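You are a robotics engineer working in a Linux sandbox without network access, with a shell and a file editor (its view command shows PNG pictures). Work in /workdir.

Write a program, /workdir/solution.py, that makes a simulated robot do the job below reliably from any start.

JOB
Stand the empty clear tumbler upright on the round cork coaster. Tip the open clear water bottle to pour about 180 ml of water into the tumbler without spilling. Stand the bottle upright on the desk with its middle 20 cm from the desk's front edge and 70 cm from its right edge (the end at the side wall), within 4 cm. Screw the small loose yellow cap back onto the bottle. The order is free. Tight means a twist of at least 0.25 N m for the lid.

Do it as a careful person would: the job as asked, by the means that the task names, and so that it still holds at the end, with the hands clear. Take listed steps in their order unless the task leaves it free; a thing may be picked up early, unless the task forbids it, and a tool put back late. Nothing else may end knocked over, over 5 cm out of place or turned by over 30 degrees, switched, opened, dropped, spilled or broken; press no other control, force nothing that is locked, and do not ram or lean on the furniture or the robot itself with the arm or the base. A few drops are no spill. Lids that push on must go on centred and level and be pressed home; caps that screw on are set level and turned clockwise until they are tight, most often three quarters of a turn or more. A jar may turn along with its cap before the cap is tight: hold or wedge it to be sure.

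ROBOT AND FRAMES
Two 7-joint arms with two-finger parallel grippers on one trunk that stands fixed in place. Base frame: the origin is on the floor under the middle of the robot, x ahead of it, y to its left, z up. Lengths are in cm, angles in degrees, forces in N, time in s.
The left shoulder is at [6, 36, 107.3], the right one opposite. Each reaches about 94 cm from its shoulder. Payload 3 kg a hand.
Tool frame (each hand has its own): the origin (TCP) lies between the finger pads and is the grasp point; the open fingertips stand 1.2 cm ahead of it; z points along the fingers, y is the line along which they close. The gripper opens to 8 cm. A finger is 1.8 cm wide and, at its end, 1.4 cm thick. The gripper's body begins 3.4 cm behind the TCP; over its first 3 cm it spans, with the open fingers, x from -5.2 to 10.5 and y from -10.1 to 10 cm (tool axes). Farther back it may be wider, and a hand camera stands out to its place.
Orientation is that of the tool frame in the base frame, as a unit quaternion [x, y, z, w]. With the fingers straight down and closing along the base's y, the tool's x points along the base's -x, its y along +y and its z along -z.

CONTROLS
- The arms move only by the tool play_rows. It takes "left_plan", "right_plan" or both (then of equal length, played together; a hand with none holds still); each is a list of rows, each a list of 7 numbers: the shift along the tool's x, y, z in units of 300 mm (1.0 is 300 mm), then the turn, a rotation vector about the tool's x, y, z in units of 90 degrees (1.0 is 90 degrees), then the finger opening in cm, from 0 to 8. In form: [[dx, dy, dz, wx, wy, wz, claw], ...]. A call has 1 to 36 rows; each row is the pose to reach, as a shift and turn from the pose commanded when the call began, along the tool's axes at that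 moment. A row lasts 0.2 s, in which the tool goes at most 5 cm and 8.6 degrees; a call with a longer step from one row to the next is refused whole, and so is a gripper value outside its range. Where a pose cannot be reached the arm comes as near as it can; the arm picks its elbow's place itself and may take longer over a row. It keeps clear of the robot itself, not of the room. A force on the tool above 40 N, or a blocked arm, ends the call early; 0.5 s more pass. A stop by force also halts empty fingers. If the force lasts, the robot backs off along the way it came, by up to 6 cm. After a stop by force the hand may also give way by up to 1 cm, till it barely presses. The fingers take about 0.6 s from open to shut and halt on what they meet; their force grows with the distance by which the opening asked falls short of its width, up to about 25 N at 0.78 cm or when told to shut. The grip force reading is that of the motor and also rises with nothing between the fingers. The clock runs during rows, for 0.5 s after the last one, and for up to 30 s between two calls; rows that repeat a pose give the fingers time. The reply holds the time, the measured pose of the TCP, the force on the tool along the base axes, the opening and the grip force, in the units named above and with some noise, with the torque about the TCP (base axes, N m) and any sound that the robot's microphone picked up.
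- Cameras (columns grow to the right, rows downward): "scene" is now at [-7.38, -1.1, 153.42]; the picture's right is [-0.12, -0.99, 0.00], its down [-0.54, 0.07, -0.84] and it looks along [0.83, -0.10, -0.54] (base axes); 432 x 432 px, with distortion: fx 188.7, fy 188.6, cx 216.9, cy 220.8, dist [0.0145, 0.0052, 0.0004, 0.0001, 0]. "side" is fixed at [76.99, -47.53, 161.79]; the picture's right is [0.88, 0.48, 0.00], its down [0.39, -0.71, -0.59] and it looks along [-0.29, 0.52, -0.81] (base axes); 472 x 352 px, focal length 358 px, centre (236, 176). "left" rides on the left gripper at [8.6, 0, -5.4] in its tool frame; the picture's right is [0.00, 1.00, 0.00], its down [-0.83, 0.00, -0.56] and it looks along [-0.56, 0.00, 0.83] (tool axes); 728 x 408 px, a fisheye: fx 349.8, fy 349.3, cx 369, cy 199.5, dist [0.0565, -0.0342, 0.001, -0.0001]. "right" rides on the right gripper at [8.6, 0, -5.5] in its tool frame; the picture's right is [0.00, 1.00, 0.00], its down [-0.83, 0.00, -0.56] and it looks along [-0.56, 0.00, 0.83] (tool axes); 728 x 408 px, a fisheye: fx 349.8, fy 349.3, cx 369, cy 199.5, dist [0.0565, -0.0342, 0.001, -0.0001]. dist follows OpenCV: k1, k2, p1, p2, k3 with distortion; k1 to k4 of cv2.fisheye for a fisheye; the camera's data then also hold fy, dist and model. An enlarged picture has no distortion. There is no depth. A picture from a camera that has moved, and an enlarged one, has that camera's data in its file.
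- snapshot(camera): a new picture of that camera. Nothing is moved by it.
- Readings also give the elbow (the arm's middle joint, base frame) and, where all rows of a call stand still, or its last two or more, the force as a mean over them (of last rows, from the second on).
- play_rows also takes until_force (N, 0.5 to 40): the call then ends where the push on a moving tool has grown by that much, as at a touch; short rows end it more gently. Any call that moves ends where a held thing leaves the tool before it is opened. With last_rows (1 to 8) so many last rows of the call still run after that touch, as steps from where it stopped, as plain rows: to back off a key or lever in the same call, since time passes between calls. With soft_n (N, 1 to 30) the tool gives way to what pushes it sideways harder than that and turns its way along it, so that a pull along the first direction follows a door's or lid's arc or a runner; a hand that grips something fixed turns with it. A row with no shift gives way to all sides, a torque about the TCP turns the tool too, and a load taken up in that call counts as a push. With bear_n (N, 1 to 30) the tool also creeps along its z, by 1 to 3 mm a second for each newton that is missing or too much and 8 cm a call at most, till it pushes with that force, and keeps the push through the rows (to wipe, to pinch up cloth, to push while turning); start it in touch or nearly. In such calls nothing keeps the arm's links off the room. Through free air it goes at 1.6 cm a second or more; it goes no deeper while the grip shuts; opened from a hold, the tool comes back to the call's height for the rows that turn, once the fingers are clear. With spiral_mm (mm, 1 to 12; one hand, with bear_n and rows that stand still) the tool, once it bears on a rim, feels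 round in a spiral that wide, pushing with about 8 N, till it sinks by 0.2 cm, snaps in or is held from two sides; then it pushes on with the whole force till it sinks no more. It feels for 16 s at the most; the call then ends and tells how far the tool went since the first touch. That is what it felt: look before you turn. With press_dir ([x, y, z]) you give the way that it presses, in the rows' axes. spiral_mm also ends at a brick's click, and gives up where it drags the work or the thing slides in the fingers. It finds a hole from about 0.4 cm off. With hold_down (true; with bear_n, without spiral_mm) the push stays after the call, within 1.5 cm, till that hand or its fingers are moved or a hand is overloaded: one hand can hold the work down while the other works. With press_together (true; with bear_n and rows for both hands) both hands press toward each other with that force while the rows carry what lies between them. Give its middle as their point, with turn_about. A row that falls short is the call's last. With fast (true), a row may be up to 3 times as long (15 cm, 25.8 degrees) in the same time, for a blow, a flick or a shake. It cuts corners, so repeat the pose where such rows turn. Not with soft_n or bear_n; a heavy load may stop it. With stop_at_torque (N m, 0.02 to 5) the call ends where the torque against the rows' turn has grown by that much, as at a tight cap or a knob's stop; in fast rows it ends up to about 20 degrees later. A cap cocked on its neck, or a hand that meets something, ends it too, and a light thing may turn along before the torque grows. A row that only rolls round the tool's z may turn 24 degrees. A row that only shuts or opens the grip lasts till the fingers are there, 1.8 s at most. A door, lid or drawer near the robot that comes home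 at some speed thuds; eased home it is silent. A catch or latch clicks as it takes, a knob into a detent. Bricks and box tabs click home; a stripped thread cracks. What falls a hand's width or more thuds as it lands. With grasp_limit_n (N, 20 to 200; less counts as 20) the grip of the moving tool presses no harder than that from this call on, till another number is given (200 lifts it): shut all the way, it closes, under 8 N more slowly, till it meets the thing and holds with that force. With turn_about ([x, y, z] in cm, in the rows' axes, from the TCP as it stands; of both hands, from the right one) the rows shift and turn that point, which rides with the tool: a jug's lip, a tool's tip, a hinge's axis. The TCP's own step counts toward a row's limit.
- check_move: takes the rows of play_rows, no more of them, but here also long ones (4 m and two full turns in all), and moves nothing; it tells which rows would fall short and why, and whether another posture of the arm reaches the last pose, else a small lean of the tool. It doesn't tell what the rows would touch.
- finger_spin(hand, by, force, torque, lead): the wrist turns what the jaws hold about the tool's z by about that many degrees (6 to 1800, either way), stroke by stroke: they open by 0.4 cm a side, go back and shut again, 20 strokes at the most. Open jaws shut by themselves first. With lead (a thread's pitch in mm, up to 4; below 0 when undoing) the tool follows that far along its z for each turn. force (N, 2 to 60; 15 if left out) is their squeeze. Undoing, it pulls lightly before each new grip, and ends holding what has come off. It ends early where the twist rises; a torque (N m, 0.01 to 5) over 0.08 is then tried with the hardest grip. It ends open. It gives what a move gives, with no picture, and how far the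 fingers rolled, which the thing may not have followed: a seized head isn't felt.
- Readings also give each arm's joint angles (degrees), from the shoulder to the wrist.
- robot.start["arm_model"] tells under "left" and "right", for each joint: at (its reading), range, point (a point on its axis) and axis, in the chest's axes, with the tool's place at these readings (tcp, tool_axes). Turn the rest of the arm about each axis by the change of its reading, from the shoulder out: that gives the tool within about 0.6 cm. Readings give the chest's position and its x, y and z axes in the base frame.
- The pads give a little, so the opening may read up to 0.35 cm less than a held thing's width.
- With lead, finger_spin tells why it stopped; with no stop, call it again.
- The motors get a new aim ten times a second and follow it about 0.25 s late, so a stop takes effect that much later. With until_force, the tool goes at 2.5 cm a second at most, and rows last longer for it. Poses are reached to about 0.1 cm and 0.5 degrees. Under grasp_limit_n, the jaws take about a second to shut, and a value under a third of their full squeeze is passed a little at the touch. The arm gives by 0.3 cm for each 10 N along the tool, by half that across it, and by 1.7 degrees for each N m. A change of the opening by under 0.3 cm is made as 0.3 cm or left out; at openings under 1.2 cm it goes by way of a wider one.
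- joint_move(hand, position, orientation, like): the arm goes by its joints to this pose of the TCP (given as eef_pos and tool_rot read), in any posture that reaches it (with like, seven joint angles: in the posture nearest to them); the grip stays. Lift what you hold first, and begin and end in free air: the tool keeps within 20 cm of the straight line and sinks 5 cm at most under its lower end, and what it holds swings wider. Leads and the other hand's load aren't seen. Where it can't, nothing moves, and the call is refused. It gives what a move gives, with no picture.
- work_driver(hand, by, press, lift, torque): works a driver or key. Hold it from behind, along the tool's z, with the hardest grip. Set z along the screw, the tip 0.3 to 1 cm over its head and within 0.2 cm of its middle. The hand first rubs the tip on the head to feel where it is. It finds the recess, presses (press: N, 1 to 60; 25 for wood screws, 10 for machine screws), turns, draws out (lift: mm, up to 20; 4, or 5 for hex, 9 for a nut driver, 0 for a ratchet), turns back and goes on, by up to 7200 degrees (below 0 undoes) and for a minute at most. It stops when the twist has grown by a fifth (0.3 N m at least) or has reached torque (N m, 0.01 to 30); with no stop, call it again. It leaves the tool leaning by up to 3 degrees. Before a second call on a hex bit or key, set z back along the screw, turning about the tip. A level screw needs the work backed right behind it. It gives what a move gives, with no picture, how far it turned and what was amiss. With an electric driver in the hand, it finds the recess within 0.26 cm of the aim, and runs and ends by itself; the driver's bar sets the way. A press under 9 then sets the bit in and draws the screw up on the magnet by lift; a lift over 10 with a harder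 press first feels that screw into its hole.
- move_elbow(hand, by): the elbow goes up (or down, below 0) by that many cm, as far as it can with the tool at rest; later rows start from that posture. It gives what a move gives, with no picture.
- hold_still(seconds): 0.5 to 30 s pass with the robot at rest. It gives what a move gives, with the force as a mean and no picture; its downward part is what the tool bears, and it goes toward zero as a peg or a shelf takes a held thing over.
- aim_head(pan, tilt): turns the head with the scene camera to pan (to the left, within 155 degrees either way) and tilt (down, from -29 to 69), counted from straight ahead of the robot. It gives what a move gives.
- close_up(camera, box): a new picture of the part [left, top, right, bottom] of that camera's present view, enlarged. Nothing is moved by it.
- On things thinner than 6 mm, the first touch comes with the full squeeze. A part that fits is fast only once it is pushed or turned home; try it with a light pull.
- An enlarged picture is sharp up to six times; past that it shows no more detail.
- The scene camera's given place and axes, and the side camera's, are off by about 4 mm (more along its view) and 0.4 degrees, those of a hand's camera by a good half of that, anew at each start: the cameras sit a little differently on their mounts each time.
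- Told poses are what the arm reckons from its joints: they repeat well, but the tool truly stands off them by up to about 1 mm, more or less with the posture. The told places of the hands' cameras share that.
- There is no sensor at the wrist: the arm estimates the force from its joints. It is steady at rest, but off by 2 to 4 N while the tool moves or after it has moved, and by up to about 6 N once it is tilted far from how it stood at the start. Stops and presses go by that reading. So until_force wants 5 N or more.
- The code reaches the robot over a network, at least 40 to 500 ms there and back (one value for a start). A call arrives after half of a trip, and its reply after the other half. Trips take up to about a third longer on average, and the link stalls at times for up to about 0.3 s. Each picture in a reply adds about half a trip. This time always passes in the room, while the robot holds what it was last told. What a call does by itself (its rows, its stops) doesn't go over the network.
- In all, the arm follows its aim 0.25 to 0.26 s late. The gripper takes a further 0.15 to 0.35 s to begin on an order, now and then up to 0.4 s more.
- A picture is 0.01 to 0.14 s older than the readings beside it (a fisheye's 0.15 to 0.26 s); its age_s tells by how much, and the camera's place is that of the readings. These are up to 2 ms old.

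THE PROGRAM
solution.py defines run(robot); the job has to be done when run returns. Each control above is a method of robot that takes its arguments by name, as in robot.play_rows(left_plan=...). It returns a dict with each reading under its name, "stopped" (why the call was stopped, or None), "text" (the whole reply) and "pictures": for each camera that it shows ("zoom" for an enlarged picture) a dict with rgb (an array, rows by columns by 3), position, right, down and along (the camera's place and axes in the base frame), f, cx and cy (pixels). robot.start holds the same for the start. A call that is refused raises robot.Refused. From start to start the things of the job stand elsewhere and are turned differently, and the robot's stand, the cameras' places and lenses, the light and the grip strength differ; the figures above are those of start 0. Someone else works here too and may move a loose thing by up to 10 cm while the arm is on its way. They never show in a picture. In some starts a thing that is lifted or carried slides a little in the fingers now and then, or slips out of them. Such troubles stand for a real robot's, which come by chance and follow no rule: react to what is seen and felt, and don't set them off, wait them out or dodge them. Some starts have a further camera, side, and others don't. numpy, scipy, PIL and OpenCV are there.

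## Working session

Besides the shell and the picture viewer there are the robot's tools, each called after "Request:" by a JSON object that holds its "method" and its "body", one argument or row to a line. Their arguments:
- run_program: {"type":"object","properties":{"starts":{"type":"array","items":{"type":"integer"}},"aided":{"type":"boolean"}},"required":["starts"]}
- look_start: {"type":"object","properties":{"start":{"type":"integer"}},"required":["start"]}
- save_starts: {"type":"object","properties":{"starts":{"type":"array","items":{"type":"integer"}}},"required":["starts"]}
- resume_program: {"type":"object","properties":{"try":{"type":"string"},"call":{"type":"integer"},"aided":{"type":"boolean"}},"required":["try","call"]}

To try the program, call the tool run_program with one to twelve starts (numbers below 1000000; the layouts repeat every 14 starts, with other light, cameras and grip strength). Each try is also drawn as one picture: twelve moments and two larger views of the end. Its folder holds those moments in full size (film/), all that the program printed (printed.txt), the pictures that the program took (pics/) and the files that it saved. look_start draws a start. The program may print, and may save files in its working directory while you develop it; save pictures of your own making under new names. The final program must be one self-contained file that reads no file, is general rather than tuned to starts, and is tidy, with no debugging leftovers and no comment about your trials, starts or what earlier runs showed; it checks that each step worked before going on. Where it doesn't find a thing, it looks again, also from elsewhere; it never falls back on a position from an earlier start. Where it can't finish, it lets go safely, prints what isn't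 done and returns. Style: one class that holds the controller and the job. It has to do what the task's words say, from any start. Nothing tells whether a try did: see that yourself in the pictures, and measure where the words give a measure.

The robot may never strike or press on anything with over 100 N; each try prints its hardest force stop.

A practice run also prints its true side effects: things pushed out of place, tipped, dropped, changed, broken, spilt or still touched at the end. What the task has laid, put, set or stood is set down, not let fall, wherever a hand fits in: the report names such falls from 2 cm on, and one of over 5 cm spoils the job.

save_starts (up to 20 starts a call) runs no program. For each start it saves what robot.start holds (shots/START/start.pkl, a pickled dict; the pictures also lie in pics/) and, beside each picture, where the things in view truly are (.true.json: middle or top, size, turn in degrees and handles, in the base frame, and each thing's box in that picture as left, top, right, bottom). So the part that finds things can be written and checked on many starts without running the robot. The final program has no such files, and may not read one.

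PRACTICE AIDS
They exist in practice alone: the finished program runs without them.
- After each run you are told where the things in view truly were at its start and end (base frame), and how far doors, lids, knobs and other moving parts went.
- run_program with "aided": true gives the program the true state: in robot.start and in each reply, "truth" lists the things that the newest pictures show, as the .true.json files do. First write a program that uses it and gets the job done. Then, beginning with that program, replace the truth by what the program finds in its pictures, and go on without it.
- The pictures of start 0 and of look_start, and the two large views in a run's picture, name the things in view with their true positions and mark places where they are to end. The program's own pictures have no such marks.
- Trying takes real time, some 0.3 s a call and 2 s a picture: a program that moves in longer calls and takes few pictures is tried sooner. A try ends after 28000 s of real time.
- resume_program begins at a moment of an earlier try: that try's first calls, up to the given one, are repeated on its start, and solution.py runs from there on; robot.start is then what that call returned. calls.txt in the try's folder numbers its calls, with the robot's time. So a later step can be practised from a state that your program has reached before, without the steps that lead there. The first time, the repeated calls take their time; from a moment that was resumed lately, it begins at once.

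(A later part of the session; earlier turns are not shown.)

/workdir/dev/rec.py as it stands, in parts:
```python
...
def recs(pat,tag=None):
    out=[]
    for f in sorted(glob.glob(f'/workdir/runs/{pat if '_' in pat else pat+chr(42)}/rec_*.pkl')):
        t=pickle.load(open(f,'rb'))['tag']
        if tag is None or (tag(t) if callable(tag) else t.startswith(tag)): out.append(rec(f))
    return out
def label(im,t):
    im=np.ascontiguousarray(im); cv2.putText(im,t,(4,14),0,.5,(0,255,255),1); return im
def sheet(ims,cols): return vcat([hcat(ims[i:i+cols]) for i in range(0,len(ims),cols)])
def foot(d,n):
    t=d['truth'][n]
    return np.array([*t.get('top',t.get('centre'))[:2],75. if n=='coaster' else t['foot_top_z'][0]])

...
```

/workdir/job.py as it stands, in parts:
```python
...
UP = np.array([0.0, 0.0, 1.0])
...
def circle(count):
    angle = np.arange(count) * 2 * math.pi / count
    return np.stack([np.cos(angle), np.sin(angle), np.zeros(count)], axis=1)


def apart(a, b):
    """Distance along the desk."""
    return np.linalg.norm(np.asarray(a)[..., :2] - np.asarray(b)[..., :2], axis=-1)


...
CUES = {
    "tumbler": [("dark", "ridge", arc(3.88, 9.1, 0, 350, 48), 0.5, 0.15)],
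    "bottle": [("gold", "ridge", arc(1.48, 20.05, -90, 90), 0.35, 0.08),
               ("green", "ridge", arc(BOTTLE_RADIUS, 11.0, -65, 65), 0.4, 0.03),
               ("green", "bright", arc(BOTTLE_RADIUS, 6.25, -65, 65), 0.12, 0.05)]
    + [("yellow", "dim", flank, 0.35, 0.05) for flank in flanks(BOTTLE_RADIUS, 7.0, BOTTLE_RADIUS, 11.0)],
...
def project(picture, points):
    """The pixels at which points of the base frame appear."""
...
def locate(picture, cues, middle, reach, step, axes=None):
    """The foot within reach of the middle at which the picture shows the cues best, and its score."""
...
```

```bash
cd /workdir; cat dev/aided.py; cat solution.py | head -40; cat build.py; cat dev/rec.py; cat dev/sub.py
```

```text
import sys,pickle,os,time; sys.path[:0]=['/workdir','/workdir/dev']
import numpy as np, job, kin, cam
from job import *
np.set_printoptions(precision=2,suppress=True,linewidth=200)
T0=time.time()
NAMES={'tumbler':'tumbler','coaster':'coaster','bottle':'water bottle','cap':'lid'}
class Recorder:
    """passes calls on; keeps every picture with the truth"""
    def __init__(s,robot): s._r=robot; s.start=robot.start; s.Refused=robot.Refused; s.n=0; s.tag=''; s.truth=kin.things(robot.start) if 'truth' in robot.start else {}; s.job=None
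    def __getattr__(s,name):
        f=getattr(s._r,name)
        def call(**k):
            r=f(**k); s.n+=1
            if r.get('stopped') and 'until_force' not in k: print(f"  [{s.n}] t={r['t']:.0f} {name} stopped: {r['stopped'][:150]}")
            if 'sound' in r['text'] or 'heard' in r['text']: print(f"  [{s.n}]",[l for l in r['text'].split('\n') if 'sound' in l or 'heard' in l])
            if name in('snapshot','close_up'):
                s.seen=kin.things(r) if 'truth' in r else {}; s.truth.update(s.seen); j=s.job
                pic=r['pictures']['zoom' if name=='close_up' else k['camera']]
                ok,enc=cv2.imencode('.png',pic['rgb'][:,:,::-1])
                pickle.dump(dict(calibrated=True,meas={h:j.measured(h) for h in OTHER},poured=j.poured,pic={**pic,'rgb':None,'position':pic['position']+j.measured(k['camera'])[1]@j.camera_error[k['camera']]},png=enc,tag=s.tag,camera=k['camera'],truth={n:s.truth.get(v) for n,v in {**NAMES,'desk':'desk'}.items()},seen=[n for n,v in NAMES.items() if v in s.seen],
                    state={a:b for a,b in r.items() if a not in('pictures','truth','text')},pose=j.pose,load=j.load,place=j.place,claw=j.claw),open(f'rec_{s.n:03d}.pkl','wb'))
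            return r
        return call
def foot_of(t,name):
    if name=='coaster': return np.array([*t.get('top',t.get('centre'))[:2],DESK_TOP])
    return np.array([*t['centre'][:2],t['foot_top_z'][0]])
class Logged(PouringJob):
    def __init__(s,robot):
        super().__init__(Recorder(robot)); s.robot.job=s
    def note(s,*a): print(f"[{s.robot.n}] t={s.state['t']:.0f} w={time.time()-T0:.0f}",*a)
    def take(s,hand,name,*a,**k):
        super().take(hand,name,*a,**k); s.note('took',hand,name,s.pose[hand],s.state[hand+'_opening'])
    def set_down(s,hand,h):
        super().set_down(hand,h); s.note('down',hand,s.foot_of_load(hand),s.state[hand+'_opening'])
class Seeing(Logged):
    """the real program, with a log of how its beliefs compare with the truth"""
    def photograph(s,hand,box=None):
        f=sys._getframe(1); s.robot.tag=f.f_code.co_name+' '+' '.join(f.f_locals.get('names',())); return super().photograph(hand,box)
    def errs(s):
        return {n:tuple((f-foot_of(s.robot.seen[NAMES[n]],n)).round(1).tolist()) for n,f in s.place.items() if NAMES[n] in s.robot.seen}
    def survey(s):
        super().survey(); d=s.robot.truth.get('desk')
        s.note('survey',{n:f[:2].round(1).tolist() for n,f in s.place.items()},'err',s.errs(),'goal',s.goal[:2],d and s.goal[:2]-d['top'][:2]+[22.5,12])
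    def find(s,pictures,name,known=None):
        r=super().find(pictures,name,known)
        if r is not None and known is not None and apart(r,known)>1.3: s.note('MOVED?',name,known,'->',r)
        return r
    def look(s,hand,*names):
        r=super().look(hand,*names); e=s.errs(); s.note('look',hand,names,r,{n:v for n,v in e.items() if n in names or max(map(abs,v))>1}); return r
    def plan_pour(s):
        r=super().plan_pour(); s.note('pour plan',r); return r
    def aim_lip(s):
        a=s.load['left'][1]; r=super().aim_lip(); s.note('aim',s.load['left'][1]-a,r[1]-s.place['tumbler']); s.levels=[]; return r
    def read_level(s,box,foot,step):
        r=super().read_level(box,foot,step); s.levels.append(f"{abs(s.pose['left'][5]-180):.1f}:{s.poured:.0f}")
        if not step: s.note('levels',' '.join(s.levels)); s.levels=[]
        return r
    def see_cap(s,box,and_neck=True):
        r=super().see_cap(box,and_neck); t=s.robot.truth; o=None
        if 'lid' in t: o=np.array(t['lid']['centre'])-UP*.66-foot_of(t['water bottle'],'bottle'),t['lid']['tilt'],t['water bottle']['tilt']
        s.note('cap',r,s.cap_on_bottle(),'true',o,'load',s.load['right'][1]); return r
    def spin_cap(s,*a):
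        r=super().spin_cap(*a); s.note('spin',a,r,s.state['text'][-150:].replace('\n',' | ')); return r
class Weighing(Seeing):
    def weigh(s):
        """left hand holds the standing bottle"""
        p=s.pose['left'].copy(); F=[]
        for claw in (0.,8.):
            if claw: s.set_claw('left',claw)
            s.move('left',shifted(p,UP*1.7),speed=3); r=s.robot.hold_still(seconds=4); F.append(r['left_wrist_force'])
            s.move('left',shifted(p,UP*.15),speed=3)
        s.move('left',p,speed=3); s.set_claw('left',0.); s.note('WEIGH',np.array(F[0])-F[1],F)
    def take(s,hand,name,*a,**k):
        super().take(hand,name,*a,**k)
        if hand=='left' and not s.poured: s.weigh()
    def stand_bottle_for_capping(s):
        super().stand_bottle_for_capping(); s.set_claw('left',8.); s.set_claw('left',0.); s.weigh()
class Dropping(Seeing):
    """no pour; lets the cap go at several moments"""
    def __init__(s,robot,plan): super().__init__(robot); s.poured=180; s.plan=list(plan)
    def drop(s):
        s.state=s.robot.play_rows(right_plan=[[0,0,0,0,0,0,4.]]*4+[[0,0,0,0,0,0,0]]*6); s.robot.tag='dropped'; r=s.robot.snapshot(camera='right')
        s.note('DROP',s.plan.pop(0),s.pose['right'],s.state['right_opening'],{k:v for k,v in s.robot.truth['lid'].items() if k in('centre','tilt')},s.place['bottle'])
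    def place_tumbler(s): pass
    def open_points(s): return [p for p in super().open_points() if 'tumbler' not in p]
    def seat_cap(s,box):
        if s.plan and s.plan[0][0]=='neck':
            _,off,h=s.plan[0]; s.see_cap(box); s.move('right',shifted(s.pose['right'],UP*(21.3+h-s.cap_on_bottle()[2])),speed=2); s.move('right',shifted(s.pose['right'],np.array([off*.7,-off*.7,21.3+h])-s.cap_on_bottle())); s.drop(); s.check('right')
        return super().seat_cap(box)
    def cap_is_seated(s): return super().cap_is_seated() and not s.plan
    def take_cap_from_neck(s,box,above):
        super().take_cap_from_neck(box,above); s.note('RETAKEN',s.cap_on_bottle(),s.state['right_opening'])
class Dry(Seeing):
    """the whole job but the tilting"""
    def pour(s,side): s.poured=180
    def check(s,hand,stopped=None):
        try: super().check(hand,stopped)
        except Setback as e:
            s.robot.tag='slip'; s.robot.snapshot(camera='right'); n=s.load[hand] and s.load[hand][0]
            s.note('SLIP',hand,n,s.pose[hand],str(e)[:60],n and {k:v for k,v in s.robot.truth[NAMES[n]].items() if k in('centre','tilt')}); raise
    def note(s,*a):
        if a[0] in('look',) and a[3] and all(max(map(abs,v))<.7 for v in a[4].values()): return
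        super().note(*a)
import sys; sys.path.insert(0,'/workdir/dev')
import aided,contextlib,io
aided.job.ROUNDS=5
def run(robot):
    with open('log.txt','w') as f, contextlib.redirect_stdout(f): aided.Dry(robot).work()
    L=open('log.txt').read().split('\n'); print('\n'.join([l[:170] for l in L if any(w in l for w in('SLIP','MOVED','Setback','heard'))][:8]+L[-2:]))
import glob
open('/workdir/job.py','w').write(''.join(open(f).read() for f in sorted(glob.glob('/workdir/src/*.py'))))
import sys,glob,pickle; sys.path[:0]=['/workdir','/workdir/dev']
import numpy as np, cv2
from cam import *
np.set_printoptions(precision=2,suppress=True,linewidth=200)
def rec(f):
    d=pickle.load(open(f,'rb')); d['pic']['rgb']=cv2.imdecode(d['png'],1)[:,:,::-1].copy(); d['file']=f; d['n']=int(f[-7:-4]); return calib(d)
def recs(pat,tag=None):
    out=[]
    for f in sorted(glob.glob(f'/workdir/runs/{pat if '_' in pat else pat+chr(42)}/rec_*.pkl')):
        t=pickle.load(open(f,'rb'))['tag']
        if tag is None or (tag(t) if callable(tag) else t.startswith(tag)): out.append(rec(f))
    return out
def label(im,t):
    im=np.ascontiguousarray(im); cv2.putText(im,t,(4,14),0,.5,(0,255,255),1); return im
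def sheet(ims,cols): return vcat([hcat(ims[i:i+cols]) for i in range(0,len(ims),cols)])
def foot(d,n):
    t=d['truth'][n]
    return np.array([*t.get('top',t.get('centre'))[:2],75. if n=='coaster' else t['foot_top_z'][0]])

_cal={}
def calib(d):
    """corrects the camera place of a record made without calibration"""
    import job
    from scipy.spatial.transform import Rotation
    if d.get('calibrated') or d['camera'] not in ('left','right'): return d
    n=int(d['file'].split('_start')[1].split('/')[0]); h=d['camera']
    if (n,h) not in _cal:
        st=pickle.load(open(f'/workdir/shots/{n}/start.pkl','rb')); R=Rotation.from_quat(st[h+'_tool_rot']).as_matrix(); t=np.array(st[h+'_eef_pos'])
        f,sc=job.locate(st['pictures'][h],job.CUES['pads'],t,(.9,.9,.9),.08,R.T); _cal[n,h]=R.T@(t-f)
    d['pic']['position']=d['pic']['position']+job.turn_of(d['pose'][h])@_cal[n,h]; d['calibrated']=True; return d
def sub(f,a,b):
    s=open('/workdir/'+f).read(); assert s.count(a)==1,(f,a,s.count(a)); open('/workdir/'+f,'w').write(s.replace(a,b))
```

```bash
cd /workdir; cut -c1-230 runs/024_start114/log.txt | head -70
```

```text
[6] t=7 w=17 survey {'coaster': [84.3, -4.3], 'tumbler': [71.8, -17.5], 'bottle': [77.3, 10.4], 'cap': [74.0, 0.6]} err {'coaster': (-0.2, -0.0, 0.0), 'tumbler': (-0.0, -0.1, 0.0), 'bottle': (-0.1, 0.0, 0.0)} goal [ 82.95 -14.25] 
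[14] t=25 w=50 took right cap [73.92  0.59 76.51 50.   12.    0.  ] 3.08
[19] t=42 w=88 down right [ 77.04 -35.97  74.99] 3.08
[31] t=62 w=127 took right tumbler [ 74.56 -19.74  82.3   50.    10.     0.  ] 0.45
[37] t=70 w=150 down right [84.26 -4.3  75.85] 0.41
[53] t=97 w=201 took left bottle [ 77.32  10.6   83.   -35.    90.   180.  ] 6.07
[54] t=97 w=205 pour plan ((-30, 1), array([ 78.03, -15.22,  91.16,  60.  ,  40.  ,   0.  ]))
[61] t=118 w=256 down left [68.92 10.06 75.01] 6.07
[71] t=136 w=301 took right cap [ 77.61 -36.49  76.35  10.     0.     0.  ] 3.04
[76] t=147 w=339 cap True [ 0.19 -0.04 22.8 ] true (array([ 0.1 ,  0.  , 22.74]), 0, 0) load [-0.12  0.06  1.3 ]
[78] t=148 w=347 cap True [ 0.15 -0.17 21.91] true (array([-0.1 ,  0.  , 21.64]), 0, 0) load [-0.15  0.1   1.32]
[82] t=153 w=361 cap True [-0.03  0.03 21.61] true (array([-0.3 ,  0.2 , 21.24]), 0, 0) load [-0.14  0.08  1.29]
  [83] t=162 play_rows stopped: stopped in row 10 (right hand): it sank and bears again, or is held from two sides; the commanded pose is now the measured one
[84] t=162 w=388 cap True [ 0.31 -0.14 20.99] true (array([ 0.1 ,  0.  , 20.64]), 0, 0) load [-0.12  0.06  1.28]
[87] t=166 w=398 cap True [ 0.17 -0.09 22.74] true (array([ 0.1 , -0.1 , 22.64]), 0, 0) load [-0.14  0.1   1.3 ]
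[89] t=167 w=404 cap True [ 0.12 -0.09 22.  ] true (array([-0.1 ,  0.  , 21.64]), 0, 0) load [-0.17  0.05  1.27]
[93] t=172 w=418 cap True [-0.05 -0.   21.6 ] true (array([-0.2 ,  0.1 , 21.34]), 0, 0) load [-0.15  0.05  1.33]
  [94] t=180 play_rows stopped: stopped in row 10 (right hand): it sank and bears again, or is held from two sides; the commanded pose is now the measured one
[95] t=180 w=445 cap True [ 0.29 -0.14 20.98] true (array([ 0.  ,  0.  , 20.64]), 0, 0) load [-0.13  0.07  1.28]
[98] t=184 w=458 cap True [ 0.17 -0.05 22.82] true (array([ 0.  ,  0.  , 22.74]), 1, 0) load [-0.09  0.05  1.27]
[100] t=186 w=464 cap True [ 0.16 -0.03 21.89] true (array([-0.1 ,  0.1 , 21.54]), 1, 0) load [-0.12  0.06  1.31]
[104] t=190 w=478 cap True [ 0.01  0.03 21.67] true (array([-0.3 ,  0.1 , 21.34]), 1, 0) load [-0.1   0.08  1.27]
  [105] t=199 play_rows stopped: stopped in row 10 (right hand): it sank and bears again, or is held from two sides; the commanded pose is now the measured one
[106] t=199 w=502 cap True [ 0.29 -0.15 21.  ] true (array([ 0.  , -0.2 , 20.64]), 1, 1) load [-0.12  0.1   1.28]
[109] t=202 w=513 cap True [ 0.25  0.13 22.77] true (array([ 0.1 ,  0.  , 22.64]), 1, 1) load [-0.08  0.08  1.27]
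[111] t=204 w=519 cap True [ 0.19 -0.13 21.93] true (array([-0.1 , -0.1 , 21.64]), 1, 1) load [-0.12  0.05  1.28]
[115] t=209 w=536 cap True [-0.03  0.03 21.63] true (array([-0.3 ,  0.1 , 21.34]), 0, 0) load [-0.12  0.08  1.29]
  [116] t=221 play_rows stopped: stopped in row 10 (right hand): it sank and bears again, or is held from two sides; the commanded pose is now the measured one
[117] t=221 w=579 cap True [ 0.32 -0.14 21.01] true (array([ 0.  ,  0.1 , 20.64]), 1, 1) load [-0.09  0.06  1.26]
[120] t=224 w=589 cap True [ 0.13 -0.09 22.73] true (array([ 0.1 ,  0.  , 22.64]), 0, 1) load [-0.12  0.07  1.27]
[122] t=226 w=595 cap True [ 0.15 -0.17 22.06] true (array([-0.1 ,  0.  , 21.74]), 0, 1) load [-0.13  0.08  1.29]
[126] t=231 w=609 cap True [-0.04  0.12 21.63] true (array([-0.2 ,  0.2 , 21.34]), 0, 0) load [-0.1  0.1  1.3]
  [127] t=244 play_rows stopped: stopped in row 10 (right hand): it sank and bears again, or is held from two sides; the commanded pose is now the measured one
[128] t=244 w=653 cap True [ 0.32 -0.13 21.01] true (array([ 0.  ,  0.2 , 20.64]), 1, 1) load [-0.13  0.07  1.26]
Setback: the cap does not go on
[133] t=255 w=681 down right [69.03 -4.03 75.06] 3.04
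[145] t=278 w=730 survey {'coaster': [84.2, -4.3], 'tumbler': [84.2, -4.4], 'bottle': [68.5, 10.1], 'cap': [69.0, -4.1]} err {'coaster': (-0.3, -0.0, 0.0), 'tumbler': (-0.1, -0.1, 0.0), 'bottle': (-0.2, -0.1, 0.0)} goal [ 82.95 -1
[153] t=293 w=760 took right cap [68.99 -3.95 76.35 50.    0.    0.  ] 3.08
[156] t=302 w=781 down right [ 77.06 -35.91  75.  ] 3.08
[167] t=319 w=811 took left bottle [ 68.38  10.68  83.   -50.    90.   180.  ] 6.08
[170] t=324 w=820 down left [69.    9.97 75.02] 6.08
[180] t=338 w=846 took right cap [ 77.02 -36.04  76.35  50.     0.     0.  ] 3.08
[185] t=347 w=877 cap True [-0.2   0.02 22.75] true (array([-0.1 ,  0.1 , 22.64]), 0, 0) load [0.08 0.09 1.28]
[187] t=349 w=883 cap True [ 0.    0.03 21.71] true (array([ 0.1 ,  0.1 , 21.64]), 0, 0) load [0.03 0.11 1.25]
[191] t=354 w=899 cap True [-0.02  0.   21.33] true (array([ 0.  ,  0.1 , 21.24]), 0, 0) load [0.06 0.12 1.24]
[193] t=372 w=952 cap True [-0.02 -0.05 20.68] true (array([ 0.  ,  0.1 , 20.64]), 0, 0) load [0.04 0.1  1.31]
  [197] t=406 finger_spin stopped: the twist at the wrist rose to the torque asked for
[197] t=406 w=1034 spin (720, 0.4) True 1.0, 0.0], [0.0, 0.0, 1.0]] | head pan, tilt: [-2.7, 41.3] | fingers rolled: 146.0 | strokes: 3 | stopped: the twist at the wrist rose to the torque asked for
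[198] t=406 w=1037 cap True [ 0.28 -0.27 20.38] true (array([ 0.1 , -0.1 , 20.34]), 1, 1) load [-0.06 -0.17  0.98]
[208] t=426 w=1084 took right bottle [ 69.08   9.65  96.97 110.    21.     0.  ] 3.08
[218] t=446 w=1145 down right [ 82.78 -14.29  74.99] 3.08
[226] t=459 w=1169 survey {'coaster': [84.2, -4.4], 'tumbler': [84.2, -4.5], 'bottle': [82.7, -14.7]} err {'coaster': (-0.3, -0.1, 0.0), 'tumbler': (-0.1, -0.2, 0.0), 'bottle': (0.0, -0.5, 0.0)} goal [ 82.95 -14.25] [-0.05 -0.25]
Done, with 180 ml
```

```bash
cd /workdir; cut -c1-230 runs/024_start113/log.txt | head -40; echo ------; cut -c1-230 runs/024_start116/log.txt | head -24
```

```text
[6] t=6 w=20 survey {'coaster': [63.6, 13.6], 'tumbler': [78.1, -22.0], 'bottle': [80.0, 9.4], 'cap': [68.9, 1.6]} err {'coaster': (-0.1, -0.1, 0.0), 'tumbler': (-0.1, -0.1, 0.0), 'bottle': (-0.1, -0.0, 0.0)} goal [ 77.8 -14. ] [-
[14] t=23 w=52 took right cap [68.82  1.62 76.35 10.    0.    0.  ] 3.04
[19] t=34 w=80 down right [ 71.85 -35.94  74.99] 3.04
[31] t=51 w=117 took right tumbler [ 76.88 -18.38  82.1   20.     0.     0.  ] 0.47
[37] t=61 w=148 down right [63.6  13.67 75.7 ] 0.47
[52] t=88 w=202 took left bottle [ 79.98   9.71  83.   -75.    90.   180.  ] 6.04
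[53] t=88 w=207 pour plan ((-50, 1), array([57.29,  2.88, 91.16, 60.  , 40.  ,  0.  ]))
[63] t=111 w=269 SLIP left bottle [ 37.94  17.19  84.67 -42.77  90.   180.  ] the arm fell short {'centre': [38.2, 16.9, 87.3], 'tilt': 0}
Setback: the arm fell short
[65] t=118 w=285 down left [63.81 28.03 75.  ] 6.04
[73] t=130 w=316 survey {'coaster': [63.5, 13.3], 'cap': [72.0, -36.1], 'tumbler': [63.5, 13.5], 'bottle': [63.4, 28.0]} err {'coaster': (-0.2, -0.4, 0.0), 'tumbler': (-0.2, -0.1, 0.0), 'bottle': (-0.4, -0.1, 0.0)} goal [ 77.8 -14
[81] t=143 w=346 took left bottle [ 63.41  28.44  83.   -40.    90.   180.  ] 6.01
[86] t=155 w=378 down left [63.88 -6.05 75.01] 6.01
[96] t=171 w=417 took right cap [ 72.02 -35.9   76.35  10.     0.     0.  ] 3.08
[102] t=180 w=449 cap True [-0.08 -0.02 22.74] true (array([-0.1 ,  0.  , 22.74]), 0, 0) load [ 0.19 -0.02  1.26]
[104] t=181 w=454 cap True [-0.16 -0.12 21.74] true (array([-0.1 ,  0.  , 21.64]), 0, 0) load [ 0.17 -0.05  1.29]
[108] t=185 w=468 cap True [ 0.06  0.03 21.39] true (array([ 0.2 ,  0.2 , 21.24]), 0, 0) load [ 0.19 -0.03  1.28]
  [109] t=192 play_rows stopped: stopped in row 10 (right hand): it sank and bears again, or is held from two sides; the commanded pose is now the measured one
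[110] t=192 w=487 cap True [-0.04 -0.03 20.7 ] true (array([-0.1 ,  0.1 , 20.64]), 1, 1) load [ 0.13 -0.06  1.34]
  [114] t=226 finger_spin stopped: the twist at the wrist rose to the torque asked for
[114] t=226 w=559 spin (720, 0.4) True 1.0, 0.0], [0.0, 0.0, 1.0]] | head pan, tilt: [-9.7, 46.8] | fingers rolled: 142.0 | strokes: 3 | stopped: the twist at the wrist rose to the torque asked for
[115] t=226 w=562 cap True [ 0.03 -0.05 20.41] true (array([-0.1 ,  0.  , 20.34]), 0, 0) load [-0.09  0.01  1.08]
[127] t=243 w=600 took right bottle [ 63.66  -5.78  96.73 -30.     0.     0.  ] 3.08
[136] t=261 w=655 down right [ 77.74 -13.98  75.  ] 3.08
[145] t=273 w=676 survey {'coaster': [63.6, 13.2], 'tumbler': [63.5, 13.6], 'bottle': [78.3, -14.3]} err {'coaster': (-0.1, -0.5, 0.0), 'tumbler': (-0.2, -0.0, 0.0), 'bottle': (0.1, -0.2, 0.0)} goal [ 77.8 -14. ] [-0.2  0. ]
Done, with 180 ml
------
[6] t=7 w=18 survey {'coaster': [79.3, 0.2], 'tumbler': [62.7, -5.1], 'bottle': [78.4, 15.3], 'cap': [69.0, 5.2]} err {'coaster': (-0.2, -0.2, 0.0), 'tumbler': (-0.1, -0.2, 0.0), 'bottle': (-0.1, -0.1, 0.0)} goal [77.97 -9.11] [-0
[9] t=17 w=33 MOVED? tumbler [62.74 -5.08 75.  ] -> [68.88 -2.11 75.  ]
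  [10] t=18 play_rows stopped: stopped in row 4 (right hand): the force on the tool passed its limit at 59 N (the readings are from after the stop); the commanded pose is now the me
[11] t=18 w=38 SLIP right None [69.46  5.8  84.77 20.04  0.    0.  ] stopped in row 4 (right hand): the force on the tool passed  None
Setback: stopped in row 4 (right hand): the force on the tool passed its limit at 59 N (the readings are from after the stop); the commanded pose is now the measured one
[17] t=27 w=58 survey {'coaster': [79.2, 0.2], 'tumbler': [68.4, -2.1], 'bottle': [78.4, 15.3], 'cap': [69.0, 5.1]} err {'coaster': (-0.3, -0.2, 0.0), 'tumbler': (-0.1, -0.2, 0.0), 'bottle': (-0.1, -0.1, 0.0)} goal [77.97 -9.11] [
[26] t=42 w=94 took right tumbler [67.99  1.73 82.1  10.    0.    0.  ] 0.41
[32] t=51 w=127 down right [79.3   0.2  75.83] 0.35
[44] t=70 w=167 took right cap [ 68.94   5.37  76.51 -10.    12.     0.  ] 3.07
[49] t=82 w=198 down right [ 72.05 -36.01  74.97] 3.07
[64] t=106 w=246 took left bottle [ 78.62  15.7   83.   -45.    90.   180.  ] 5.92
[65] t=106 w=249 pour plan ((-35, 1), array([71.25, -9.35, 91.16, 50.  , 40.  ,  0.  ]))
[72] t=124 w=303 down left [68.09 10.05 75.03] 5.92
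[82] t=140 w=354 took right cap [ 72.05 -36.04  76.35  10.     0.     0.  ] 3.07
  [85] t=145 play_rows stopped: stopped in row 15 (right hand): the held thing left the tool; the commanded pose is now the measured one
[86] t=145 w=377 SLIP right cap [ 69.91 -10.73  78.1   26.35   0.     0.  ] the cap slipped out {'centre': [70.4, -16.2, 75.6], 'tilt': 0}
Setback: the cap slipped out
[99] t=166 w=432 survey {'coaster': [79.4, 0.3], 'tumbler': [79.4, 0.2], 'bottle': [67.9, 10.0], 'cap': [70.5, -16.3]} err {'coaster': (-0.2, -0.1, 0.0), 'tumbler': (0.1, 0.0, 0.0), 'bottle': (0.0, -0.1, 0.0), 'cap': (0.1, -0.1, 0
[107] t=180 w=470 took right cap [ 70.35 -16.19  76.35  10.     0.     0.  ] 3.07
[110] t=187 w=489 down right [ 72.06 -36.01  75.01] 3.07
[121] t=203 w=528 took left bottle [ 67.57  10.56  83.   -45.    90.   180.  ] 5.92
[125] t=209 w=543 down left [68.02 10.03 76.74] 5.92
[135] t=222 w=575 took right cap [ 72.1  -36.05  76.35  10.     0.     0.  ] 3.07
[141] t=233 w=606 cap True [-0.27  0.08 22.78] true (array([-0.2 ,  0.1 , 22.64]), 0, 0) load [0.04 0.01 1.35]
```

```bash
cd /workdir; cat dev/evalneck.py; cat dev/cam.py | head -60; cat > dev/neck2.py <<'E'
from rec import *
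import job
from job import *
R=recs('024_start114','see_cap')
ims=[]
for d in R[:4]+R[20:24]:
    pic=d['pic']; b=foot(d,'bottle'); c=np.array(d['truth']['cap']['centre'])-UP*.66
    f,sc=locate(pic,CUES['collar'],np.array([*b[:2],75.]),(.8,.8,.1),.07)
    f0,sc0=locate(pic,CUES['collar'],np.array([*b[:2],75.]),(.8,.8,0),.07)
    g,sg=locate(pic,CUES['held cap'],c,(.7,.7,1),.07)
    print(d['n'],'collar',f-b,round(sc,2),'fixed z',f0-b,round(sc0,2),'cap',g-c,round(sg,2),'true rel',c-b)
    im=pic['rgb'].copy()
    toward=(pic['position']-f)*[1,1,0]/apart(pic['position'],f); ax=np.array([toward,np.cross(UP,toward),UP])
    for p in project(pic,f+CUES['collar'][0][2]@ax): cv2.circle(im,tuple(int(v) for v in p),1,(255,0,0),-1)
    for cue in CUES['held cap']:
        for p in project(pic,g+cue[2]@ax): cv2.circle(im,tuple(int(v) for v in p),1,(0,0,255),-1)
    ims.append(label(cv2.resize(im,(480,480)),str(d['n'])))
cv2.imwrite('/tmp/n.png',sheet(ims,4)[:,:,::-1])
E
cd dev; python neck2.py
```

```text
import sys,os; os.environ['OMP_NUM_THREADS']='1'; sys.path[:0]=['/workdir/dev']
from rec import *
import job,glob
from job import *
from multiprocessing import Pool
def one(f):
    d=rec(f)
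    if not d['truth']['cap'] or d['truth']['cap']['tilt']>3 or 'cap' not in d['seen']: return
    b=foot(d,'bottle'); true=np.array(d['truth']['cap']['centre'])-UP*.66-b
    if true[2]<20.55: return
    p,R=d['meas']['right']; cap,sc=locate(d['pic'],CUES['held cap'],p+R@d['load']['right'][1],(.7,.7,1.),.07)
    out=[true[2],sc]
    for zr in (0,.1,.2,.4):
        ft,s=locate(d['pic'],CUES['collar'],np.array([*d['place']['bottle'][:2],75]),(.8,.8,zr),.07); e=cap-ft-true
        v=(b-d['pic']['position'])*[1,1,0]; v/=np.linalg.norm(v)
        out+=[e@v,e@np.cross(UP,v),e[2],s]
    return f[14:],out
if __name__=='__main__':
    F=[f for f in sorted(glob.glob('/workdir/runs/0[2-9]*/rec_*.pkl')) if pickle.load(open(f,'rb'))['tag'].startswith('see_cap')]
    with Pool(2) as Q: R=[r for r in Q.map(one,F) if r]
    if len(sys.argv)>1:
        for n,o in R: print(n[:12],np.array(o))
    A=np.array([o for n,o in R])
    for lo,hi in((22.5,25),(21.4,22.5),(20,21.4)):
        a=A[(A[:,0]>lo)&(A[:,0]<=hi)][:,2:].reshape(-1,4,4); print(lo,len(a),'mean',a.mean(0)[:,:3].ravel(),'\n      sd  ',a.std(0)[:,:3].ravel(),'min score',a[:,:,3].min(0),A[:,1].min())
import numpy as np, cv2, json, pickle
def load(path):
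    d=json.load(open(path+'.json')); d['rgb']=cv2.imread(path+'.png')[:,:,::-1].copy(); return d
def project(c,P):
    P=np.asarray(P,float)-np.asarray(c['position'])
    x=P@np.asarray(c['right']); y=P@np.asarray(c['down']); z=P@np.asarray(c['along'])
    f=c['f']; fy=c.get('fy',f); m=c.get('model')
    if m=='fisheye':
        r=np.hypot(x,y)+1e-12; th=np.arctan2(r,z); k=c['dist']; t2=th*th
        s=th*(1+t2*(k[0]+t2*(k[1]+t2*(k[2]+t2*k[3]))))/r
        u,v=x*s,y*s
    else:
        u,v=x/z,y/z
        if m=='radial':
            k1,k2,p1,p2,k3=c['dist']; r2=u*u+v*v; g=1+r2*(k1+r2*(k2+r2*k3))
            u,v=u*g+2*p1*u*v+p2*(r2+2*u*u), v*g+p1*(r2+2*v*v)+2*p2*u*v
    return np.stack([c['cx']+f*u,c['cy']+fy*v],-1)
def plane(c,o,ex,ey,xs,ys):
    X,Y=np.meshgrid(xs,ys)
    P=np.asarray(o,float)+X[...,None]*np.asarray(ex,float)+Y[...,None]*np.asarray(ey,float)
    uv=project(c,P).astype(np.float32)
    return cv2.remap(c['rgb'],uv[...,0],uv[...,1],cv2.INTER_LINEAR)
def elevation(c,xy,z0,z1,w,res,grid=True):
    d=np.array(xy)-np.asarray(c['position'])[:2]; d/=np.linalg.norm(d)
    xs=np.arange(-w,w,res); zs=np.arange(z1,z0,-res)
    im=plane(c,[*xy,0],[d[1],-d[0],0],[0,0,1],xs,zs).copy()
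    if grid:
        for z in range(int(np.ceil(z0)),int(z1)+1):
            r=int(round((z1-z)/res)); cv2.line(im,(0,r),(12,r),(0,255,255),1); cv2.putText(im,str(z),(14,r+4),0,.4,(0,255,255),1); cv2.line(im,(im.shape[1]-12,r),(im.shape[1],r),(0,255,255),1)
        for x in range(-int(w),int(w)+1):
            r=int(round((x+w)/res)); cv2.line(im,(r,0),(r,12),(0,255,255),1)
    return im
def save(im,p='/tmp/m.png'): cv2.imwrite(p,np.ascontiguousarray(im[:,:,::-1]))
def hcat(ims):
    h=max(i.shape[0] for i in ims); return np.hstack([np.pad(i,((0,h-i.shape[0]),(0,0),(0,0))) for i in ims])
def vcat(ims):
    w=max(i.shape[1] for i in ims); return np.vstack([np.pad(i,((0,0),(0,w-i.shape[1]),(0,0))) for i in ims])
76 collar [-0.31  0.04 -0.26] 0.61 fixed z [-0.16 -0.04  0.  ] 0.58 cap [-0.07 -0.08  0.06] 0.51 true rel [ 0.1   0.   22.74]
78 collar [-0.33  0.04 -0.26] 0.63 fixed z [-0.16 -0.06  0.  ] 0.59 cap [-0.05 -0.13  0.02] 0.52 true rel [-0.1   0.   21.64]
82 collar [-0.33  0.07 -0.26] 0.63 fixed z [-0.16 -0.04  0.  ] 0.59 cap [-0.05 -0.11  0.11] 0.51 true rel [-0.3   0.2  21.24]
84 collar [-0.28  0.1  -0.26] 0.63 fixed z [-0.09 -0.02  0.  ] 0.59 cap [-0.08 -0.04  0.09] 0.51 true rel [ 0.1   0.   20.64]
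185 collar [-0.02  0.08 -0.03] 0.57 fixed z [-0.03  0.06  0.  ] 0.57 cap [-0.12  0.    0.1 ] 0.47 true rel [-0.1   0.1  22.64]
187 collar [-0.03  0.12 -0.02] 0.57 fixed z [-0.03  0.11  0.  ] 0.57 cap [-0.14  0.02  0.1 ] 0.49 true rel [ 0.1   0.1  21.64]
191 collar [-0.03  0.12 -0.01] 0.58 fixed z [-0.03  0.11  0.  ] 0.58 cap [-0.05  0.03  0.09] 0.49 true rel [ 0.    0.1  21.24]
193 collar [-0.06  0.11  0.  ] 0.58 fixed z [-0.06  0.11  0.  ] 0.58 cap [-0.08 -0.03  0.03] 0.48 true rel [ 0.    0.1  20.64]
```

View /tmp/n.png

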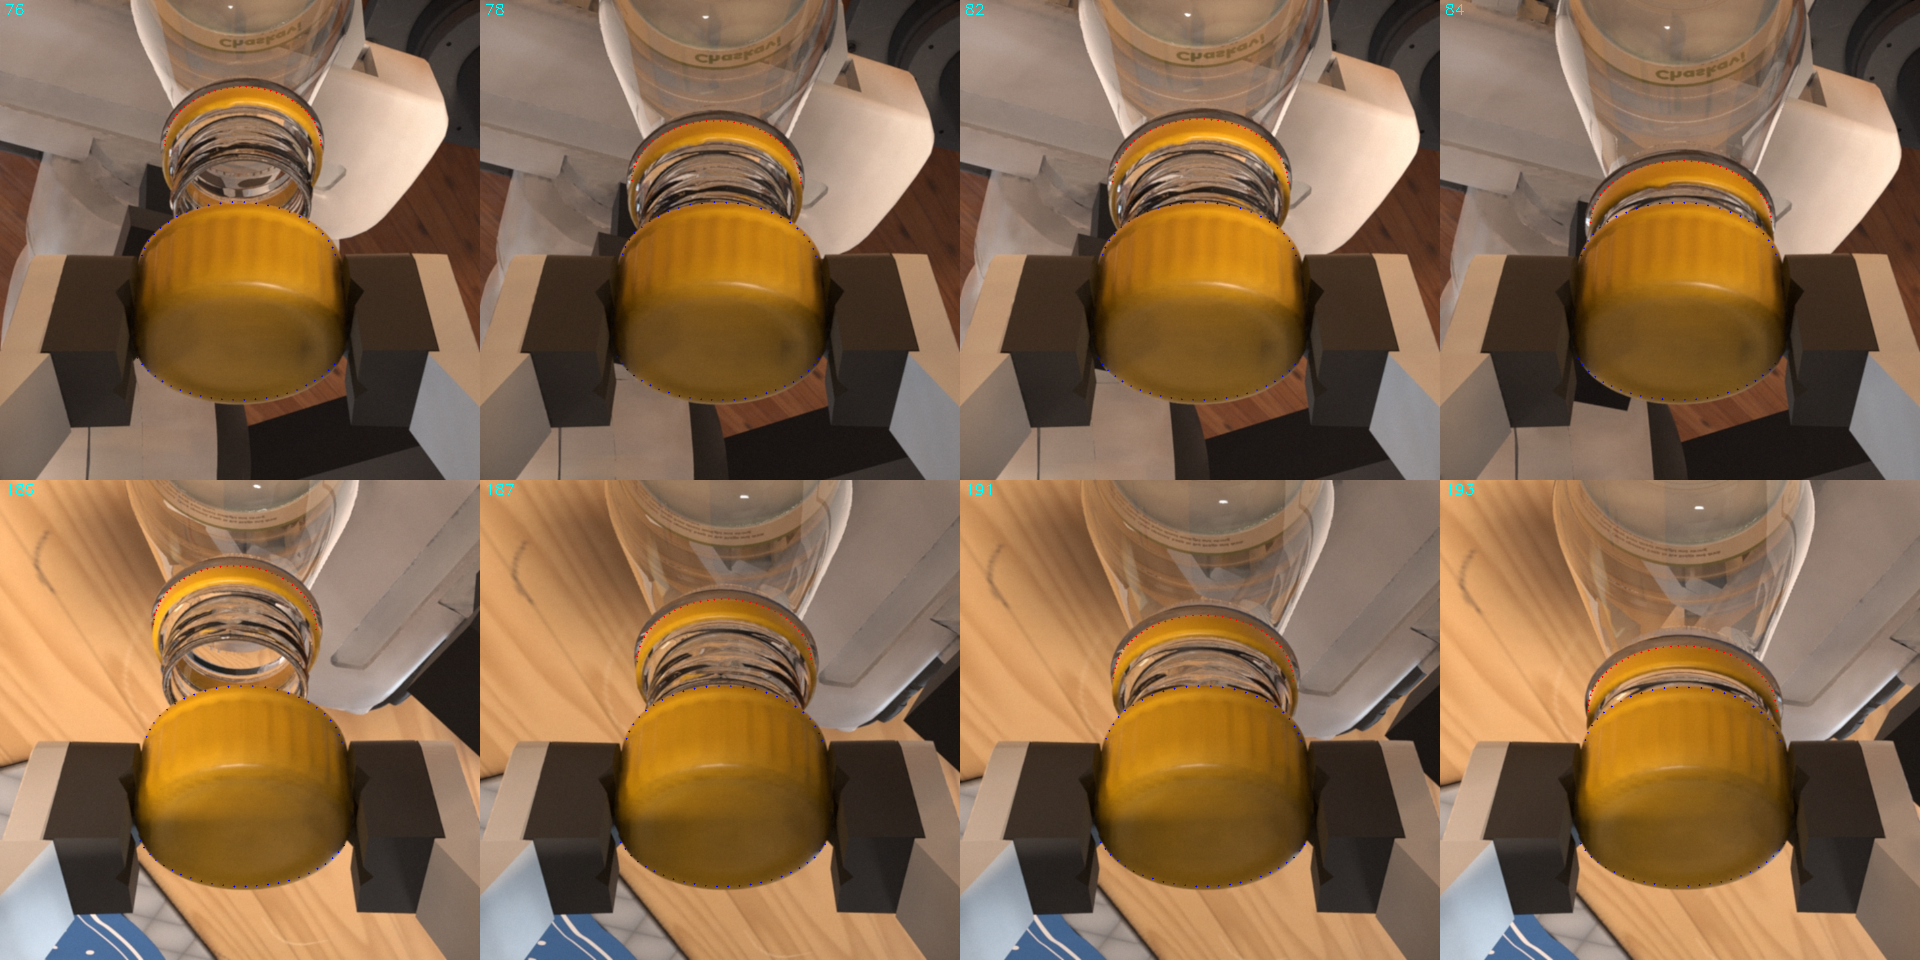

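```bash
cd /workdir/dev; time python evalneck.py
```

```text
22.5 27 mean [-0.09  0.01  0.08 -0.06  0.    0.04 -0.07  0.    0.05 -0.09  0.    0.09] 
      sd   [0.07 0.07 0.05 0.13 0.07 0.2  0.15 0.07 0.23 0.18 0.07 0.28] min score [0.52 0.53 0.53 0.53] 0.4126974642276764
21.4 27 mean [-0.11 -0.01  0.08 -0.11 -0.02  0.08 -0.12 -0.02  0.09 -0.14 -0.02  0.11] 
      sd   [0.06 0.06 0.05 0.11 0.06 0.14 0.13 0.06 0.17 0.15 0.06 0.2 ] min score [0.52 0.52 0.52 0.52] 0.4126974642276764
20 29 mean [-0.08 -0.02  0.06 -0.14 -0.02  0.14 -0.16 -0.02  0.17 -0.18 -0.02  0.19] 
      sd   [0.06 0.07 0.05 0.14 0.07 0.15 0.16 0.07 0.18 0.18 0.07 0.2 ] min score [0.52 0.53 0.53 0.53] 0.4126974642276764
real	0m16.440s
user	0m25.326s
sys	0m1.685s
```

```bash
cd /workdir; for i in 112 115 116 117 118 119 120 121 122 123; do echo == $i; grep -E " cap (True|False)|sank|spin \(" runs/024_start$i/log.txt | sed -e 's/array//; s/load.*//; s/w=[0-9]* //' | cut -c1-100; done
```

```text
== 112
[77] t=144 cap True [ 0.25 -0.19 22.49] true (([ 0.3 , -0.1 , 22.34]), 0, 0) 
[79] t=145 cap True [ 0.06 -0.04 21.63] true (([ 0.1 ,  0.  , 21.64]), 0, 0) 
[82] t=149 cap True [-0.02 -0.01 20.65] true (([ 0.  ,  0.1 , 20.64]), 0, 0) 
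[86] t=184 spin (720, 0.4) True  1.0, 0.0], [0.0, 0.0, 1.0]] | head pan, tilt: [2.9, 31.6] | fingers
[87] t=184 cap True [ 0.04  0.   20.36] true (([ 0.  ,  0.  , 20.34]), 0, 0) 
== 115
[77] t=151 cap True [-0.06 -0.34 22.77] true (([ 0.1 , -0.2 , 22.64]), 0, 0) 
[79] t=153 cap True [ 0.19  0.08 21.65] true (([ 0.3 ,  0.1 , 21.64]), 0, 0) 
[82] t=158 cap True [ 0.01  0.   20.62] true (([ 0.  ,  0.1 , 20.64]), 0, 0) 
[86] t=192 spin (720, 0.4) True .0, 0.0], [0.0, 0.0, 1.0]] | head pan, tilt: [-16.0, 50.9] | fingers
[87] t=192 cap True [-0.08  0.03 20.31] true (([ 0.  ,  0.  , 20.34]), 0, 0) 
== 116
[141] t=233 cap True [-0.27  0.08 22.78] true (([-0.2 ,  0.1 , 22.64]), 0, 0) 
[143] t=234 cap True [ 0.08 -0.01 21.6 ] true (([ 0.1 ,  0.  , 21.64]), 0, 0) 
[146] t=238 cap True [-0.01  0.01 20.65] true (([ 0.  ,  0.  , 20.64]), 0, 0) 
[150] t=271 spin (720, 0.4) True  tilt: [-6.3, 50.1] | stops so far: 1, the hardest at 59 N | finger
[151] t=271 cap True [ 0.06 -0.06 20.31] true (([ 0.  ,  0.  , 20.34]), 0, 0) 
== 117
[77] t=141 cap True [-0.02 -0.16 22.69] true (([ 0.  , -0.1 , 22.64]), 0, 0) 
[79] t=143 cap True [ 0.04  0.03 21.74] true (([ 0.1 ,  0.1 , 21.74]), 0, 0) 
[82] t=147 cap True [-0.03  0.   20.65] true (([ 0.1 ,  0.  , 20.64]), 0, 0) 
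[86] t=181 spin (720, 0.4) True 1.0, 0.0], [0.0, 0.0, 1.0]] | head pan, tilt: [-3.0, 49.5] | fingers
[87] t=181 cap True [ 0.01  0.   20.32] true (([-0.1 ,  0.  , 20.34]), 0, 0) 
== 118
[77] t=152 cap True [ 0.56 -0.11 22.8 ] true (([ 0.5 , -0.2 , 22.74]), 0, 0) 
[79] t=154 cap True [-0.03 -0.07 21.64] true (([ 0.  , -0.1 , 21.64]), 0, 0) 
[83] t=160 cap True [-0.03 -0.02 20.6 ] true (([ 0.  ,  0.  , 20.64]), 0, 0) 
[87] t=185 spin (720, 0.4) True 1.0, 0.0], [0.0, 0.0, 1.0]] | head pan, tilt: [-9.7, 35.7] | fingers
[88] t=185 cap True [-0.08  0.11 20.36] true (([-0.1 ,  0.2 , 20.34]), 1, 1) 
== 119
[74] t=139 cap True [-0.09 -0.22 22.72] true (([ 0.  , -0.2 , 22.64]), 0, 0) 
[76] t=141 cap True [ 0.16  0.05 21.61] true (([ 0.2 ,  0.  , 21.64]), 0, 0) 
[79] t=145 cap True [-0.01 -0.   20.63] true (([ 0.  ,  0.  , 20.64]), 0, 0) 
[83] t=178 spin (720, 0.4) True 1.0, 0.0], [0.0, 0.0, 1.0]] | head pan, tilt: [-8.6, 36.9] | fingers
[84] t=178 cap True [ 0.11  0.02 20.28] true (([ 0.  ,  0.  , 20.34]), 0, 0) 
== 120
[79] t=137 cap True [-0.04 -0.17 22.78] true (([ 0.  ,  0.  , 22.64]), 0, 0) 
[81] t=138 cap True [ 0.08  0.17 21.63] true (([ 0.  ,  0.2 , 21.64]), 0, 0) 
[84] t=142 cap True [-0.02  0.01 20.63] true (([-0.1 ,  0.  , 20.64]), 0, 0) 
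[88] t=175 spin (720, 0.4) True 1.0, 0.0], [0.0, 0.0, 1.0]] | head pan, tilt: [-8.9, 35.4] | fingers
[89] t=175 cap True [ 0.09  0.03 20.34] true (([ 0.  ,  0.  , 20.34]), 0, 0) 
== 121
[76] t=148 cap True [ 0.18 -0.37 22.87] true (([ 0.3 , -0.3 , 22.84]), 0, 0) 
[78] t=150 cap True [ 0.16  0.17 21.56] true (([ 0.2 ,  0.1 , 21.54]), 0, 0) 
[81] t=154 cap True [-0.02 -0.01 20.67] true (([ 0.  ,  0.  , 20.64]), 0, 0) 
[85] t=188 spin (720, 0.4) True 1.0, 0.0], [0.0, 0.0, 1.0]] | head pan, tilt: [-7.1, 40.4] | fingers
[86] t=188 cap True [-0.09  0.02 20.41] true (([ 0.  ,  0.  , 20.34]), 0, 0) 
== 122
[77] t=145 cap True [ 0.29 -0.18 22.74] true (([ 0.3 , -0.1 , 22.64]), 0, 0) 
[79] t=146 cap True [ 0.01  0.07 21.63] true (([ 0.1 ,  0.1 , 21.74]), 0, 0) 
[82] t=149 cap True [-0.01  0.01 20.64] true (([ 0.  ,  0.  , 20.64]), 0, 0) 
[86] t=184 spin (720, 0.4) True  1.0, 0.0], [0.0, 0.0, 1.0]] | head pan, tilt: [9.2, 32.6] | fingers
[87] t=184 cap True [ 0.09 -0.03 20.35] true (([ 0.  ,  0.  , 20.34]), 0, 0) 
== 123
[150] t=274 cap True [-0.12  0.08 22.44] true (([-0.1 ,  0.2 , 22.44]), 0, 0) 
[152] t=276 cap True [-0.   -0.06 21.93] true (([ 0.  ,  0.1 , 21.74]), 0, 0) 
[156] t=281 cap True [ 0.05 -0.04 21.54] true (([ 0.1 ,  0.2 , 21.34]), 0, 0) 
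  [157] t=288 play_rows stopped: stopped in row 10 (right hand): it sank and bears again, or is held
[158] t=288 cap True [-0.02 -0.2  20.86] true (([-0.1 ,  0.1 , 20.64]), 0, 0) 
[162] t=322 spin (720, 0.4) True  1.0, 0.0], [0.0, 0.0, 1.0]] | head pan, tilt: [2.1, 46.3] | finger
[163] t=322 cap True [ 0.04 -0.22 20.61] true (([ 0.  ,  0.  , 20.34]), 0, 0) 
```

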